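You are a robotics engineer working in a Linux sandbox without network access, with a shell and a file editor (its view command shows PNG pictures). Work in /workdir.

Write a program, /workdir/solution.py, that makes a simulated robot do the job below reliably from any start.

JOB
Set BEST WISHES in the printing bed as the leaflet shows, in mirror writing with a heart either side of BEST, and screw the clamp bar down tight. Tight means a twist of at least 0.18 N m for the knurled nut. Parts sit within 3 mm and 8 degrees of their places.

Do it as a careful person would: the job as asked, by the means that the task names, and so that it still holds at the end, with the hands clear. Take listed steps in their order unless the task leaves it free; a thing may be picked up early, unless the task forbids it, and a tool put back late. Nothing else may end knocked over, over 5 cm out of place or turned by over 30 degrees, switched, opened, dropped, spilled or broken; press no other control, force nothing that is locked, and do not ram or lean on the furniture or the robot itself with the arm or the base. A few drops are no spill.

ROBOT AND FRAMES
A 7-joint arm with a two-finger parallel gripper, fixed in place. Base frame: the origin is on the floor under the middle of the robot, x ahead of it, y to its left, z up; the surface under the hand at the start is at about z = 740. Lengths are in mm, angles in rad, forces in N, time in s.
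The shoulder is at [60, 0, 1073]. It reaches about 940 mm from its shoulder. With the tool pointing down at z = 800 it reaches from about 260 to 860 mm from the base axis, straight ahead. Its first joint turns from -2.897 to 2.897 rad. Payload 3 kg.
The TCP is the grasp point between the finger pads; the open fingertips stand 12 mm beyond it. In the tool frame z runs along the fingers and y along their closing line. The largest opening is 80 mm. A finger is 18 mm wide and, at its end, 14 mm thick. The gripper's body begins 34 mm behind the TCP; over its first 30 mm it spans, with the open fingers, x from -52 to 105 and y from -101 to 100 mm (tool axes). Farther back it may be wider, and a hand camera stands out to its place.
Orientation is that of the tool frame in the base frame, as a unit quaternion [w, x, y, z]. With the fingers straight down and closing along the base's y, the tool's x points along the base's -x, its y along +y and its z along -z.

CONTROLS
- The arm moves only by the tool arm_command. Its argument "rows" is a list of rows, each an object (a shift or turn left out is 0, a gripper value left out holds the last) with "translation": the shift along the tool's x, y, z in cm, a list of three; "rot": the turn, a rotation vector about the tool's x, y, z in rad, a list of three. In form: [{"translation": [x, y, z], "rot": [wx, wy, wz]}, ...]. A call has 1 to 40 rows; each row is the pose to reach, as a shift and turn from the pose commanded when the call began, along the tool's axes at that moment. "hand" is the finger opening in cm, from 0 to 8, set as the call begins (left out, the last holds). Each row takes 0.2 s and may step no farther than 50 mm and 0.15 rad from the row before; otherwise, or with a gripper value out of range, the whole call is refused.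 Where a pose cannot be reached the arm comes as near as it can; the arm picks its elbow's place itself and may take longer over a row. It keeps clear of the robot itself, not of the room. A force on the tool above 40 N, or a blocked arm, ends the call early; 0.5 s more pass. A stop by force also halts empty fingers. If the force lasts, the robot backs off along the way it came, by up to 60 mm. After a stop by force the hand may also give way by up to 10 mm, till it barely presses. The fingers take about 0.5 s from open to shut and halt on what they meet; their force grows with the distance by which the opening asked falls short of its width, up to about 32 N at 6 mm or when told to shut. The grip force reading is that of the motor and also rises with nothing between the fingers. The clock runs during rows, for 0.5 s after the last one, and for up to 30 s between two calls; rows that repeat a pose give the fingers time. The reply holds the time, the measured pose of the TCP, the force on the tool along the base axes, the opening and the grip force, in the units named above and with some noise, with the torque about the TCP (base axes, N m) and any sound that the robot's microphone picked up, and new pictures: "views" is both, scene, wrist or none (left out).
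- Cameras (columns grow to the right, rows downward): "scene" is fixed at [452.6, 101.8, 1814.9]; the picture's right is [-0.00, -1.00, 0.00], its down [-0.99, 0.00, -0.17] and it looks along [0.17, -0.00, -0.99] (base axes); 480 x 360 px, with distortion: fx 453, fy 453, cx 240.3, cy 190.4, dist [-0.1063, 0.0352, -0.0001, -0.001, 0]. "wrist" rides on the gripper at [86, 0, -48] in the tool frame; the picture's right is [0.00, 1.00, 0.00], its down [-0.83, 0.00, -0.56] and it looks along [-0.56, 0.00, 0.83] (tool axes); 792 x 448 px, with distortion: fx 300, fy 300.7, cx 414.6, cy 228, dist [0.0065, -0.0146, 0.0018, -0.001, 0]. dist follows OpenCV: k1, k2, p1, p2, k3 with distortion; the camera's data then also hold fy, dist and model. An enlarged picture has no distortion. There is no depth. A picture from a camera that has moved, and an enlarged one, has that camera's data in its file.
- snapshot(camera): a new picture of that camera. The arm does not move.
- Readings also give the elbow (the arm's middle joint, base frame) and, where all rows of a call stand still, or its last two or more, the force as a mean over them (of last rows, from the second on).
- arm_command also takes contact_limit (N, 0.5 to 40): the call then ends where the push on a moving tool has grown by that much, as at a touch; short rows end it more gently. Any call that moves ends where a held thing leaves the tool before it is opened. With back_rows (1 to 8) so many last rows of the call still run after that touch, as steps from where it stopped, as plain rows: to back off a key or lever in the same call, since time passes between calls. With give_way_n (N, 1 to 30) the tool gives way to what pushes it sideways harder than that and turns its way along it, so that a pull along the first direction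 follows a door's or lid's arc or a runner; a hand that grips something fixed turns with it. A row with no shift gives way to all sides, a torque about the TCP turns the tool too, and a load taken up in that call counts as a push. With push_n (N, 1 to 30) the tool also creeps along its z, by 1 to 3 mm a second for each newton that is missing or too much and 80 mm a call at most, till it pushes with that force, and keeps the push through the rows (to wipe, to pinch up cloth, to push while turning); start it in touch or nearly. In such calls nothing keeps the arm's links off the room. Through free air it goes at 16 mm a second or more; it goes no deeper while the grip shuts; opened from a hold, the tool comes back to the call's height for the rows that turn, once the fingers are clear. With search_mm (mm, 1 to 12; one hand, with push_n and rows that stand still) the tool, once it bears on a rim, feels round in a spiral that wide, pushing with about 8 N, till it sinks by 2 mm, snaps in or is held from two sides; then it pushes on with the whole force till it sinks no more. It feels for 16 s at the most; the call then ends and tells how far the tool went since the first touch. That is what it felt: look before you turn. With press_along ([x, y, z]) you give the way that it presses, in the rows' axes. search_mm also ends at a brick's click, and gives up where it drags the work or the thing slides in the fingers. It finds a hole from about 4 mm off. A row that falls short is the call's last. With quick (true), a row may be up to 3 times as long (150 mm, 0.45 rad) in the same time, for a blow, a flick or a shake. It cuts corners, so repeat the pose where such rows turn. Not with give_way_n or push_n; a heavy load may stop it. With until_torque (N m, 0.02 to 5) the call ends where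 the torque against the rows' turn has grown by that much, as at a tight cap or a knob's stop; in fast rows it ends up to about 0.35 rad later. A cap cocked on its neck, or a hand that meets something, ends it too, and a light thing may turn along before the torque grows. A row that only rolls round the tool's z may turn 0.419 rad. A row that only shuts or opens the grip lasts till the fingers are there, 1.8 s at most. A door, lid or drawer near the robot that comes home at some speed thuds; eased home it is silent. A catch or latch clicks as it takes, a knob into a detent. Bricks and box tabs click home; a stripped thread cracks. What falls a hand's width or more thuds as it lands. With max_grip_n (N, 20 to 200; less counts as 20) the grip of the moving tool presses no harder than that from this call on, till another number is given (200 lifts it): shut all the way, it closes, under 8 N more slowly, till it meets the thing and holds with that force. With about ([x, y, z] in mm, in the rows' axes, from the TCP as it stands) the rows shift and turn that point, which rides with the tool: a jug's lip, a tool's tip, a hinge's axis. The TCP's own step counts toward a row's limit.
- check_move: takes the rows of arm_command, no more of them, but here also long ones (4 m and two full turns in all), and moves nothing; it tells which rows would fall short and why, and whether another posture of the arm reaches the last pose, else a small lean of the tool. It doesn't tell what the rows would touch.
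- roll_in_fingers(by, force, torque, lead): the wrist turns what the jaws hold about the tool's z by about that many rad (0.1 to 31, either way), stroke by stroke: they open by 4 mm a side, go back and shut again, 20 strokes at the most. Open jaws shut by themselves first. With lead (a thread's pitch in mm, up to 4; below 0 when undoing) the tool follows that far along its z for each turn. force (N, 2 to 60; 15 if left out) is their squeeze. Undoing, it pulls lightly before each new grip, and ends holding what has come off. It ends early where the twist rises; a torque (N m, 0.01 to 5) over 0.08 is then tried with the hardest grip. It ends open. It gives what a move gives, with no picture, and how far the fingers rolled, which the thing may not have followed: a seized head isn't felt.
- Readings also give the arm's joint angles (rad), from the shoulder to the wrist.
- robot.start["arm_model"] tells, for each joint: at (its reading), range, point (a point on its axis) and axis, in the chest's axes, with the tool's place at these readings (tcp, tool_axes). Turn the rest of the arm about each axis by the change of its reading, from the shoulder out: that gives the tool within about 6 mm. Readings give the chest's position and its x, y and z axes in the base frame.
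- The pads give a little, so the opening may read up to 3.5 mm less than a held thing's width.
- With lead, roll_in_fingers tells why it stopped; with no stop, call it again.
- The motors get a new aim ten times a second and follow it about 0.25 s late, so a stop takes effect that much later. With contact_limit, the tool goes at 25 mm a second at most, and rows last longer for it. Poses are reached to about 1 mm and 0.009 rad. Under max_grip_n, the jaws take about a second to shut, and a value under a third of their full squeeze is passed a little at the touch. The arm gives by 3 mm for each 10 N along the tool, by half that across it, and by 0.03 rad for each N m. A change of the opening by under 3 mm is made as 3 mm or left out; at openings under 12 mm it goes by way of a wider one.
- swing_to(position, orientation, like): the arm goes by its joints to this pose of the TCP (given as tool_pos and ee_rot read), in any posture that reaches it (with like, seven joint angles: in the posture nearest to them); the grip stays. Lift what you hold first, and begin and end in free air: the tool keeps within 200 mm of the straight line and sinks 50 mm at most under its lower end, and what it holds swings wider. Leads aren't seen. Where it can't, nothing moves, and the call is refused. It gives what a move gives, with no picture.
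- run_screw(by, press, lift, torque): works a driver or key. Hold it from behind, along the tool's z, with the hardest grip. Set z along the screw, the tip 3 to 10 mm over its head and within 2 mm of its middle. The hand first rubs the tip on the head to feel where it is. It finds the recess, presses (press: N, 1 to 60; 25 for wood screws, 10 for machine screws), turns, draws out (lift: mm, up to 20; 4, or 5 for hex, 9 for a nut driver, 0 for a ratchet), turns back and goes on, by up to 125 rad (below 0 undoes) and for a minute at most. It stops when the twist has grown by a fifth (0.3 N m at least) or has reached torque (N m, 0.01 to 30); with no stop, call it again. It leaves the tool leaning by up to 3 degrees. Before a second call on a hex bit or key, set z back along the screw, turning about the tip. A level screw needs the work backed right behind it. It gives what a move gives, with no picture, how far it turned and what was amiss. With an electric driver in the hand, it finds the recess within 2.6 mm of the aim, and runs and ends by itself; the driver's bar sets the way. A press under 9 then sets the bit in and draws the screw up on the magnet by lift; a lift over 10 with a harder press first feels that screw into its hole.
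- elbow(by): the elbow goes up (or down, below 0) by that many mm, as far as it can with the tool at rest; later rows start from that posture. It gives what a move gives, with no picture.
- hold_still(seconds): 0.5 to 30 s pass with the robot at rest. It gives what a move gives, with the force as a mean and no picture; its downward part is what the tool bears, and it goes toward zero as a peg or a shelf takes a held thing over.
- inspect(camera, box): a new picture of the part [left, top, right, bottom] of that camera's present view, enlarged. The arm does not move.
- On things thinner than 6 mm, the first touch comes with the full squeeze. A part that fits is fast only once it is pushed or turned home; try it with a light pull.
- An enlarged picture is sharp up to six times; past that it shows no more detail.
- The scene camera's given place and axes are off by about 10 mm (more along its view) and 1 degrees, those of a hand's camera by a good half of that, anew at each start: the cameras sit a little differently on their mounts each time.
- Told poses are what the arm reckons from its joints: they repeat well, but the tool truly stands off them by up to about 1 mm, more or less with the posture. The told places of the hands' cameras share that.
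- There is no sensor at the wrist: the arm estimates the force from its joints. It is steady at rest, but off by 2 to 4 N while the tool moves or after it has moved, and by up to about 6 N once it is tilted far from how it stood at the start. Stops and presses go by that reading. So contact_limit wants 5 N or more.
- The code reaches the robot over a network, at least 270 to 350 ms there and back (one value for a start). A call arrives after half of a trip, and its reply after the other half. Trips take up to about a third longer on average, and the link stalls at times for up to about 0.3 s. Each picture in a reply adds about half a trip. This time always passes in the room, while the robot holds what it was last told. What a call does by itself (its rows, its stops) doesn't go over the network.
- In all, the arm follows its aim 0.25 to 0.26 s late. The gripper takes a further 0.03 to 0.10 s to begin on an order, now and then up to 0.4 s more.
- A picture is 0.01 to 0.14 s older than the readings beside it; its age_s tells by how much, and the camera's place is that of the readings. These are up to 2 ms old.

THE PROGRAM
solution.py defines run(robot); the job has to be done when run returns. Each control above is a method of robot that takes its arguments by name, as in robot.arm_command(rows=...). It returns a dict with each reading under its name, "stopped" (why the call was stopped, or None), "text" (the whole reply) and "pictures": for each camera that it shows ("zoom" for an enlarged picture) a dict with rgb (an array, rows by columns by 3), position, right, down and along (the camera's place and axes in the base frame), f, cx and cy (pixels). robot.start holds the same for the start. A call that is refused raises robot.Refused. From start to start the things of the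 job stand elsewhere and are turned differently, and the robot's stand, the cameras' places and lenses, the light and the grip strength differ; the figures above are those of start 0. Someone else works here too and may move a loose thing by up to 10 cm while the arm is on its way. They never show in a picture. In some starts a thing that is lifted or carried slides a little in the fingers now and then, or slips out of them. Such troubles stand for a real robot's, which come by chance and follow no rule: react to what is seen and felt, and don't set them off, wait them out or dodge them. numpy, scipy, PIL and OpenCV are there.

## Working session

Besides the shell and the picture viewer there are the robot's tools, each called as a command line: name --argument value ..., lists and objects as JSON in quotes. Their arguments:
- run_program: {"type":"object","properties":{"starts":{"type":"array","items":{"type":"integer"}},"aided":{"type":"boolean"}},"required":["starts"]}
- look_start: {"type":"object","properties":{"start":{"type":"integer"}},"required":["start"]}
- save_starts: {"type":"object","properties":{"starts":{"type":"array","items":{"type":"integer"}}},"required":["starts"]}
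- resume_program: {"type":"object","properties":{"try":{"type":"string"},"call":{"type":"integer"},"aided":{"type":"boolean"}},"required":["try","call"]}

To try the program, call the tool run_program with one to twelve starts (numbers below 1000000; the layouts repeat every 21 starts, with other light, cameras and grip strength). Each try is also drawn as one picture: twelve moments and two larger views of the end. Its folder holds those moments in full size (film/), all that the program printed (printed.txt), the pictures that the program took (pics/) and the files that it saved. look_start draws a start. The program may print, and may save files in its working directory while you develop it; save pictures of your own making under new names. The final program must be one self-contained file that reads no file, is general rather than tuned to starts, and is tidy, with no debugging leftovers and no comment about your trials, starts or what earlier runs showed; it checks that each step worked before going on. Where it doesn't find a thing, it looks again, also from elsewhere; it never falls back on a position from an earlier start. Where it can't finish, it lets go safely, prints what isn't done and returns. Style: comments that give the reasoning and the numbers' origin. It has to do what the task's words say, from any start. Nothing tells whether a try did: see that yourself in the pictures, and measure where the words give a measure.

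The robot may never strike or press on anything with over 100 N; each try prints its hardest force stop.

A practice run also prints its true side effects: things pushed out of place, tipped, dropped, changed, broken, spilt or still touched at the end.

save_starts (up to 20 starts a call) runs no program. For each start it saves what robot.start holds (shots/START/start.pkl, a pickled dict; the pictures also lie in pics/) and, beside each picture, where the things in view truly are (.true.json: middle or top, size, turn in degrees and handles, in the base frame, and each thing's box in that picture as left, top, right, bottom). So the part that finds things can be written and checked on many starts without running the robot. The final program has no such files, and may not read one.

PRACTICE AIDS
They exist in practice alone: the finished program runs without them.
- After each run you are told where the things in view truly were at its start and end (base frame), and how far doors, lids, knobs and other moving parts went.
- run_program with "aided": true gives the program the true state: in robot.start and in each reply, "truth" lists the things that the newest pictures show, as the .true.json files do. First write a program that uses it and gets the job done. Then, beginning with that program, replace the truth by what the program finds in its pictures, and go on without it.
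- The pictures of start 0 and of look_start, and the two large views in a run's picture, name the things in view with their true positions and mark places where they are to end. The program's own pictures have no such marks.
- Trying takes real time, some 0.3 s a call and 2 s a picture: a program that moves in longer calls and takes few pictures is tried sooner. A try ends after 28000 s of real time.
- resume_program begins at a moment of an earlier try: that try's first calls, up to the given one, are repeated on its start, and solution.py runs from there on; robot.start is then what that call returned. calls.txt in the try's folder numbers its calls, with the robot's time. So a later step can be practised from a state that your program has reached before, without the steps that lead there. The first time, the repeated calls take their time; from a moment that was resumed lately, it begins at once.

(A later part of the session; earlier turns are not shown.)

View /workdir/tmp/a.png

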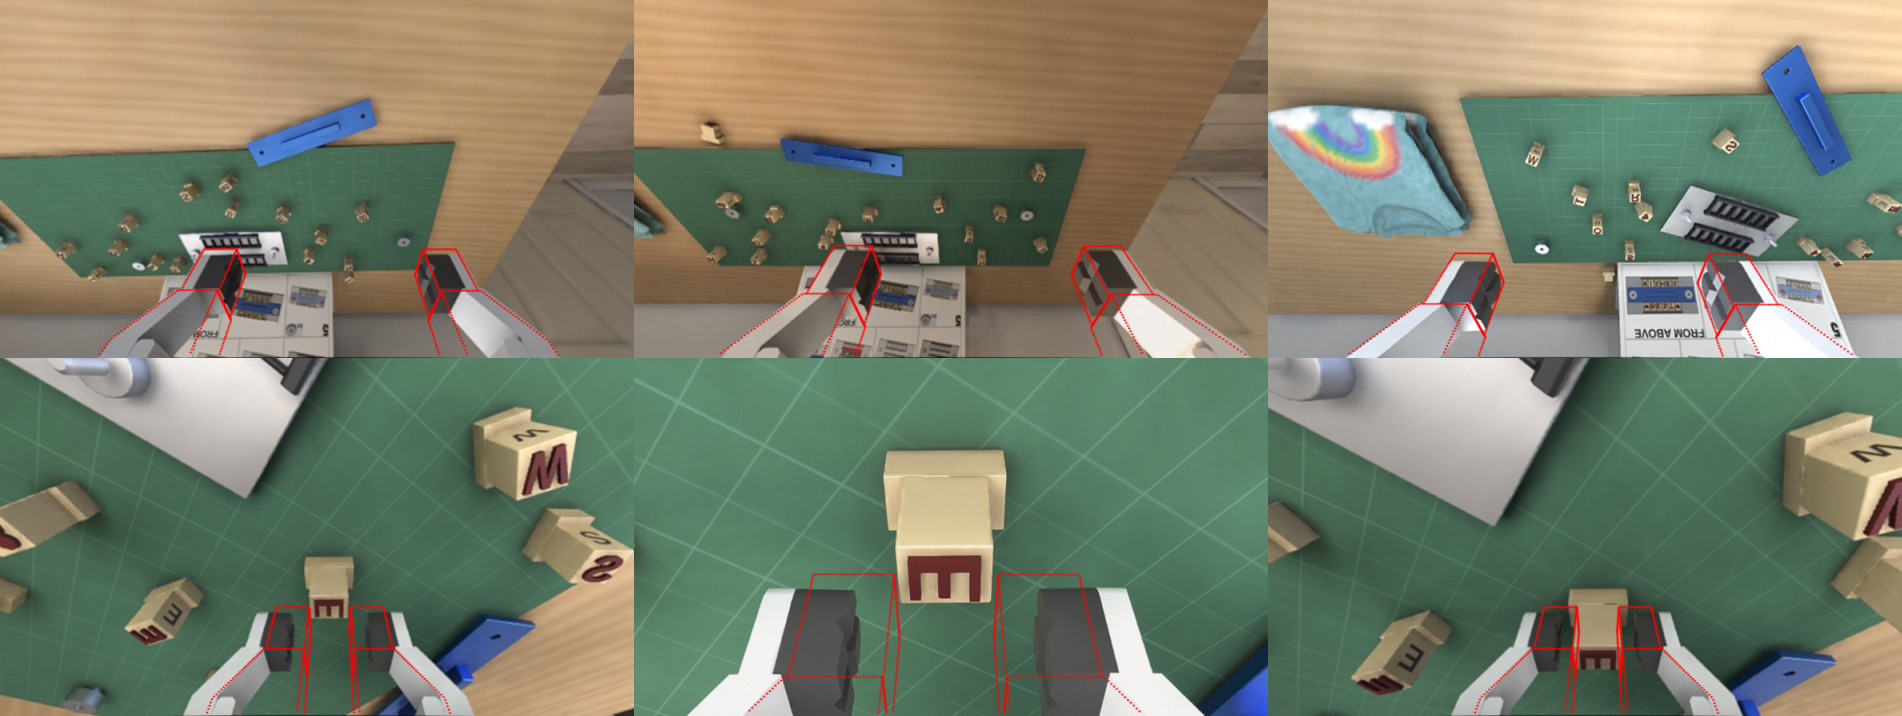

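```bash
cd /workdir && wc -l src/*.py && cat src/a_geom.py src/b_parts.py
```

```text
  197 src/a_geom.py
  102 src/b_parts.py
  344 src/c_view.py
  167 src/d_arm.py
  208 src/e_world.py
 1018 total
import copy
import functools
import itertools
import math

import cv2
import numpy as np
from scipy.spatial.transform import Rotation

# ---------------------------------------------------------------------------
# Poses: 4 x 4 matrices, mm and rad, in the base frame unless named otherwise.
# ---------------------------------------------------------------------------

X, Y, Z = np.eye(3)


def turn(vector):
    """Rotation matrix of a rotation vector."""
    return cv2.Rodrigues(np.asarray(vector, float))[0]


def turn_vector(matrix):
    return Rotation.from_matrix(matrix[:3, :3]).as_rotvec()


def pose(place=(0, 0, 0), axes=None):
    out = np.eye(4)
    out[:3, 3] = place
    if axes is not None:
        out[:3, :3] = axes
    return out


def inverse(frame):
    return pose(-frame[:3, :3].T @ frame[:3, 3], frame[:3, :3].T)


def carry(frame, points):
    """Points given in a frame, as seen from outside it."""
    return np.asarray(points, float) @ frame[:3, :3].T + frame[:3, 3]


def shifted(frame, by):
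    return pose(frame[:3, 3] + by, frame[:3, :3])


def nudged(frame, step):
    """The frame shifted by step[:3] and turned about its own origin by step[3:]."""
    return pose(frame[:3, 3] + step[:3], turn(step[3:]) @ frame[:3, :3])


def difference(a, b):
    """The step by which b has to be nudged to become a."""
    return np.r_[(a - b)[:3, 3], turn_vector(a[:3, :3] @ b[:3, :3].T)]


def apart(a, b):
    """Distance and angle between two poses."""
    cosine = (np.trace(a[:3, :3].T @ b[:3, :3]) - 1) / 2
    return np.linalg.norm(a[:3, 3] - b[:3, 3]), math.acos(np.clip(cosine, -1, 1))


def unit(vectors):
    vectors = np.asarray(vectors, float)
    return vectors / np.maximum(np.linalg.norm(vectors, axis=-1, keepdims=True), 1e-12)


def heading(vector):
    return math.atan2(vector[1], vector[0])


def level(angle):
    return np.array([math.cos(angle), math.sin(angle), 0.0])


def wrap(angle):
    return (angle + math.pi) % (2 * math.pi) - math.pi


def grid(*axes):
    return np.array(list(itertools.product(*axes)), float)


def squared(matrix):
    """The rotation nearest to a matrix of rounded axes."""
    u, _, vt = np.linalg.svd(matrix)
    return u @ vt


def upright(place, angle):
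    return pose(place, turn(Z * angle))


def span(low, high, step):
    """Evenly spread values from low to high, both included, at most step apart."""
    return np.linspace(low, high, max(2, math.ceil((high - low) / step) + 1))


# ---------------------------------------------------------------------------
# Shapes: unions of convex prisms.
# ---------------------------------------------------------------------------

PLAIN, LIGHT, DARK = 0, 1, -1       # a prism's shade, where it is known beside its neighbours


def box(xs, ys, zs, shade=PLAIN):
    return [(xs[0], ys[0]), (xs[1], ys[0]), (xs[1], ys[1]), (xs[0], ys[1])], *zs, 2, shade


def disc(x, radius, zs, shade=PLAIN, sides=24):
    angles = np.arange(sides) * 2 * math.pi / sides
    return np.c_[x + radius * np.cos(angles), radius * np.sin(angles)], *zs, 2, shade


def ridge(middle, width, zs, chamfer, ends, axis, shade):
    """A bar along x (axis 0) or y (axis 1) with both upper edges chamfered."""
    w, (low, top) = width / 2, zs
    section = np.array([(-w, low), (w, low), (w, top - chamfer), (w - chamfer, top),
                        (chamfer - w, top), (-w, top - chamfer)]) + (middle, 0)
    return (section if axis == 0 else section[:, ::-1]), *ends, axis, shade


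class Shape:
    """A rigid thing, for drawing its edges, casting rays at it and keeping clear of it.
    A prism is (corners of its section, low end, high end, axis, shade); the section's two
    coordinates are those that follow the axis in the round x, y, z."""

    def __init__(self, prisms):
        sides = max(len(outline) for outline, *_ in prisms) + 2
        self.planes = np.zeros((len(prisms), sides, 4), np.float32)
        self.planes[:, :, 3] = -1e6          # padding: a plane that holds everything
        self.shades = np.array([prism[4] for prism in prisms])
        edges = []
        for index, (outline, low, high, axis, _) in enumerate(prisms):
            count, spokes = len(outline), outline - np.mean(outline, axis=0)
            outline = np.asarray(outline)[np.argsort(np.arctan2(spokes[:, 1], spokes[:, 0]))]
            ends = [np.roll(np.c_[np.full(count, h), outline], axis, axis=1) for h in (low, high)]
            along = np.eye(3)[axis]
            normals = unit(np.cross(np.roll(ends[0], -1, axis=0) - ends[0], along))
            self.planes[index, :count] = np.c_[normals, -np.sum(normals * ends[0], axis=1)]
            self.planes[index, count:count + 2] = [[*-along, low], [*along, -high]]
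            for i in range(count):
                j = (i + 1) % count
                edges += [(ends[0][i], ends[0][j], normals[i], -along),
                          (ends[1][i], ends[1][j], normals[i], along),
                          (ends[0][i], ends[1][i], normals[i - 1], normals[i])]
        self.edges = np.array(edges, float)
        self.corners = np.unique(self.edges[:, 0], axis=0)
        self.middle = (self.corners.min(axis=0) + self.corners.max(axis=0)) / 2
        self.radius = np.linalg.norm(self.corners - self.middle, axis=1).max()

    def along_edges(self, chosen, spacing):
        a, b = self.edges[chosen, 0], self.edges[chosen, 1]
        counts = np.maximum(np.linalg.norm(b - a, axis=1) // spacing, 1).astype(int)
        edge = np.repeat(np.arange(len(a)), counts)
        share = (np.arange(len(edge)) - (np.cumsum(counts) - counts)[edge] + 0.5) / counts[edge]
        return a[edge] + share[:, None] * (b - a)[edge], unit(b - a)[edge]

    def wire(self):
        """Points on all edges, closer together than a finger is thick, at most one in 3 mm."""
        points = np.vstack([self.corners, self.along_edges(slice(None), 5)[0]])
        return points[np.unique(np.round(points / 3), axis=0, return_index=True)[1]]

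    def cast(self, eye, targets):
        """Along rays from eye (0) through targets (1): where the first prism is met, and which."""
        normals = self.planes[..., :3].transpose(1, 0, 2)
        rate = normals @ (targets - eye).T.astype(np.float32)
        rate[np.abs(rate) < 1e-9] = 1e-9
        at = -(normals @ eye + self.planes[..., 3].T).astype(np.float32)[..., None] / rate
        enter = np.where(rate < 0, at, -np.inf).max(axis=0)
        leave = np.where(rate > 0, at, np.inf).min(axis=0)
        enter[(enter >= leave) | (leave < 0)] = np.inf
        first = enter.min(axis=0)
        return first, np.where(np.isfinite(first), enter.argmin(axis=0), -1)

    def distance(self, points):
        """Distance of points from the shape (a little short near corners), below 0 inside."""
        planes = self.planes.transpose(1, 0, 2)
        reach = planes[..., :3] @ points.T.astype(np.float32) + planes[..., 3:]
        return reach.max(axis=0).min(axis=0)

    def outline(self, eye, spacing):
        """Points and directions of the edges that show from eye, and how the shade steps across
        them. Creases within a dark prism don't show."""
        a, _, one, other = self.edges.transpose(1, 0, 2)
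        faces = np.sum((eye - a) * one, axis=1) > 0, np.sum((eye - a) * other, axis=1) > 0
        sharp = np.sum(one * other, axis=1) < 0.8
        points, along = self.along_edges((faces[0] != faces[1]) | (faces[0] & sharp), spacing)
        across = 0.2 * unit(np.cross(along, points - eye))
        depth, hit = self.cast(eye, np.vstack([points, points + across, points - across]))
        count = len(points)
        seen = depth[:count] > 1 - 0.3 / np.linalg.norm(points - eye, axis=1)
        left, right = np.where(hit < 0, PLAIN, self.shades[hit])[count:].reshape(2, count)
        keep = seen & ((left != DARK) | (right != DARK))
        step = (left - right) // 2 * (left * right < 0)
        return points[keep], along[keep], step[keep]
# ---------------------------------------------------------------------------
# The things of the job. Sizes come from fitting these shapes to enlarged pictures. Each frame
# has its origin in the middle of the underside, with z up.
# ---------------------------------------------------------------------------

# The bed: x runs along the rows, to the right as seen from the robot; y points away from it.
PLATE, PITCH, ROW, STUD, SPACER_TOP, STUD_TOP = 8.0, 19.62, 32.65, 89.45, 17.7, 31.0
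BED = Shape(
    [box((-110, 110), (-54, 54), (1, PLATE - 0.1), LIGHT)]
    + [ridge(side * y, 5.8, (PLATE - 0.1, 17.9), 1.9, (-62.2, 62.2), 0, DARK)
       for side in (-1, 1) for y in (16.1, 49.2)]
    + [ridge(k * PITCH, 2.3, (PLATE - 0.1, 16.8), 0.8, ends, 1, DARK)
       for ends in ((-49.2, -16.1), (16.1, 49.2)) for k in range(-3, 4)]
    + [disc(side * STUD, radius, zs, LIGHT, 12) for side in (-1, 1)
       for radius, zs in ((9.1, (PLATE - 0.1, SPACER_TOP)), (3, (SPACER_TOP, STUD_TOP)))])

# A block: a long foot and a body whose top bears the glyph, 2 mm proud and upright along y.
FOOT_TOP, BODY_TOP, GLYPH_TOP = 9.8, 30.0, 32.0
BLOCK = Shape([box((-8, 8), (-13, 13), (0, FOOT_TOP)), box((-8, 8), (-9, 9), (FOOT_TOP, BODY_TOP))])

WHOLE_BLOCK = Shape([box((-8.4, 8.4), (-13.4, 13.4), (0, FOOT_TOP + 0.4)),
                     box((-8.4, 8.4), (-9.4, 9.4), (0, GLYPH_TOP))])

# Outlines of the glyphs as one reads them, in 0.1 mm; "/" begins a hole. N, O and R are spares.
# Both broad sides of a letter's block bear it again in print, readable and smaller.
GLYPHS = {
    "heart": "0,-61 -9,-46 -50,-6 -63,12 -64,30 -58,46 -43,58 -28,60 -12,55 0,42 12,55 28,60 "
             "43,58 58,46 64,30 63,12 50,-6 9,-46",
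    "B": "-60,68 -60,-68 20,-68 42,-62 55,-48 60,-30 53,-7 33,3 47,14 53,32 47,54 33,65 12,68 / "
         "-31,47 10,47 23,40 23,22 10,13 -31,13 / -31,-9 14,-9 30,-19 30,-37 14,-47 -31,-47",
    "E": "-56,68 -56,-68 56,-68 56,-46 -26,-46 -26,-11 47,-11 47,12 -26,12 -26,46 52,46 52,68",
    "H": "-59,68 -59,-68 -29,-68 -29,-11 29,-11 29,-68 59,-68 59,68 29,68 29,13 -29,13 -29,68",
    "I": "-14,68 -14,-68 14,-68 14,68",
    "S": "-22,68 -38,61 -50,46 -52,30 -47,11 -38,1 -21,-7 19,-17 27,-24 26,-37 12,-46 -12,-46 "
         "-23,-40 -30,-27 -57,-30 -52,-46 -38,-61 -18,-69 15,-69 41,-60 52,-48 57,-34 56,-17 "
         "48,-1 30,10 -14,21 -23,29 -21,41 -5,47 16,44 26,31 52,35 48,51 34,64 17,69",
    "T": "-58,68 -58,46 -14,46 -14,-68 14,-68 14,46 58,46 58,68",
    "W": "-65,68 -41,-68 -14,-68 0,24 15,-68 42,-68 65,68 43,68 29,-28 12,68 -12,68 -29,-28 -43,68",
    "N": "-58,68 -58,-68 -32,-68 -32,33 25,-68 58,-68 58,68 32,68 32,-32 -26,68",
    "O": "-14,69 -36,61 -55,43 -66,12 -66,-12 -57,-41 -40,-59 -14,-69 14,-69 40,-59 57,-41 "
         "66,-12 66,12 55,43 36,61 14,69 / -7,46 7,46 25,38 37,14 37,-14 25,-37 7,-46 -7,-46 "
         "-25,-37 -37,-14 -37,14 -25,38",
    "R": "-63,68 -63,-68 -33,-68 -33,-16 -2,-16 30,-68 63,-68 26,-11 46,0 56,16 56,41 42,61 "
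         "18,68 / -33,46 10,46 26,34 26,18 12,5 -33,5",
}
PRINT_MIDDLE, PRINT_WIDE = 20.3, 0.72
PRINT_HIGH = np.array([0.52 if name == "W" else 0.72 for name in GLYPHS])

NUT = Shape([disc(0, 8.2, (0, 4), LIGHT), disc(0, 13.1, (4, 14), LIGHT),
             disc(0, 3.3, (13, 14.02), DARK, 12)])

BAR = Shape([box((-106, 106), (-22, 22), (0, 5)), box((-49.5, 49.5), (-5.65, 5.65), (5, 17))]
            + [disc(side * STUD, 3.6, (4, 5.02), DARK, 12) for side in (-1, 1)])

# The cutting mat, with its origin on its top, and the leaflet that leans back from its far edge.
MAT_HALF, MAT_THICK = np.array([430.0, 170.0]), 8.0
MAT = Shape([box((-MAT_HALF[0], MAT_HALF[0]), (-MAT_HALF[1], MAT_HALF[1]), (-MAT_THICK, 0))])
LEAFLET_HALF, LEAFLET_DEEP, LEAFLET_HIGH = 210.5, 151.0, 262.0
LEAFLET = Shape([([(0, 0), (LEAFLET_DEEP, 0), (LEAFLET_DEEP, LEAFLET_HIGH)],
                  -LEAFLET_HALF, LEAFLET_HALF, 0, PLAIN)])
LEAFLET_ON_MAT = pose((0, 176.5, -MAT_THICK))
MAT_TOP = 740.0 + MAT_THICK         # the task gives the table's height

SHAPES = {"bed": BED, "bar": BAR, "nut": NUT}
HALF_TURN = pose(axes=turn(Z * math.pi))


class Part:
    """A loose thing. A block's name is its glyph, or None while that hasn't been read."""

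    def __init__(self, name, frame):
        self.name, self.frame, self.seated = name, frame, False
        self.shape, self.solid = SHAPES.get(name, BLOCK), SHAPES.get(name, WHOLE_BLOCK)

    @property
    def middle(self):
        return carry(self.frame, self.shape.middle)

    @property
    def corners(self):
        return carry(self.frame, self.solid.corners)

    @property
    def standing(self):
        return self.frame[2, 2] > math.cos(0.1)


def hand_shape(gap, camera):
    """The gripper in the tool's frame, after the task's figures and side views of it. The camera
    is a 22 mm cube behind its lens, whose pose in that frame differs from start to start."""
    prisms = []
    for side in (-1, 1):
        inner = gap / 2
        prisms.append(box((-9, 9), (side * inner, side * (inner + 14)), (-8, 12)))
        root = np.array([(0, -8), (14, -8), (26, -24), (26, -36), (0, -36)]) + (inner, 0)
        prisms.append((root * (side, 1), -10.5, 10.5, 0, PLAIN))
    prisms.append(([(-34, -19), (-34, 19), (-100, 33), (-100, -33)], -103, 103, 1, PLAIN))
    prisms.append(box((-53, -28), (-17, 17), (-100, -49)))
    cube = carry(camera, [(0, 13, -1), (0, -13, -1), (0, -13, -25)])
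    prisms.append(([*cube[:, [2, 0]], (-120, 35), (-100, 25)], camera[1, 3] - 14, camera[1, 3] + 14, 1, PLAIN))
    prisms += [disc(0, 55, (-260, -100), sides=8), disc(0, 90, (-170, -115), sides=12)]
    return Shape(prisms)
```

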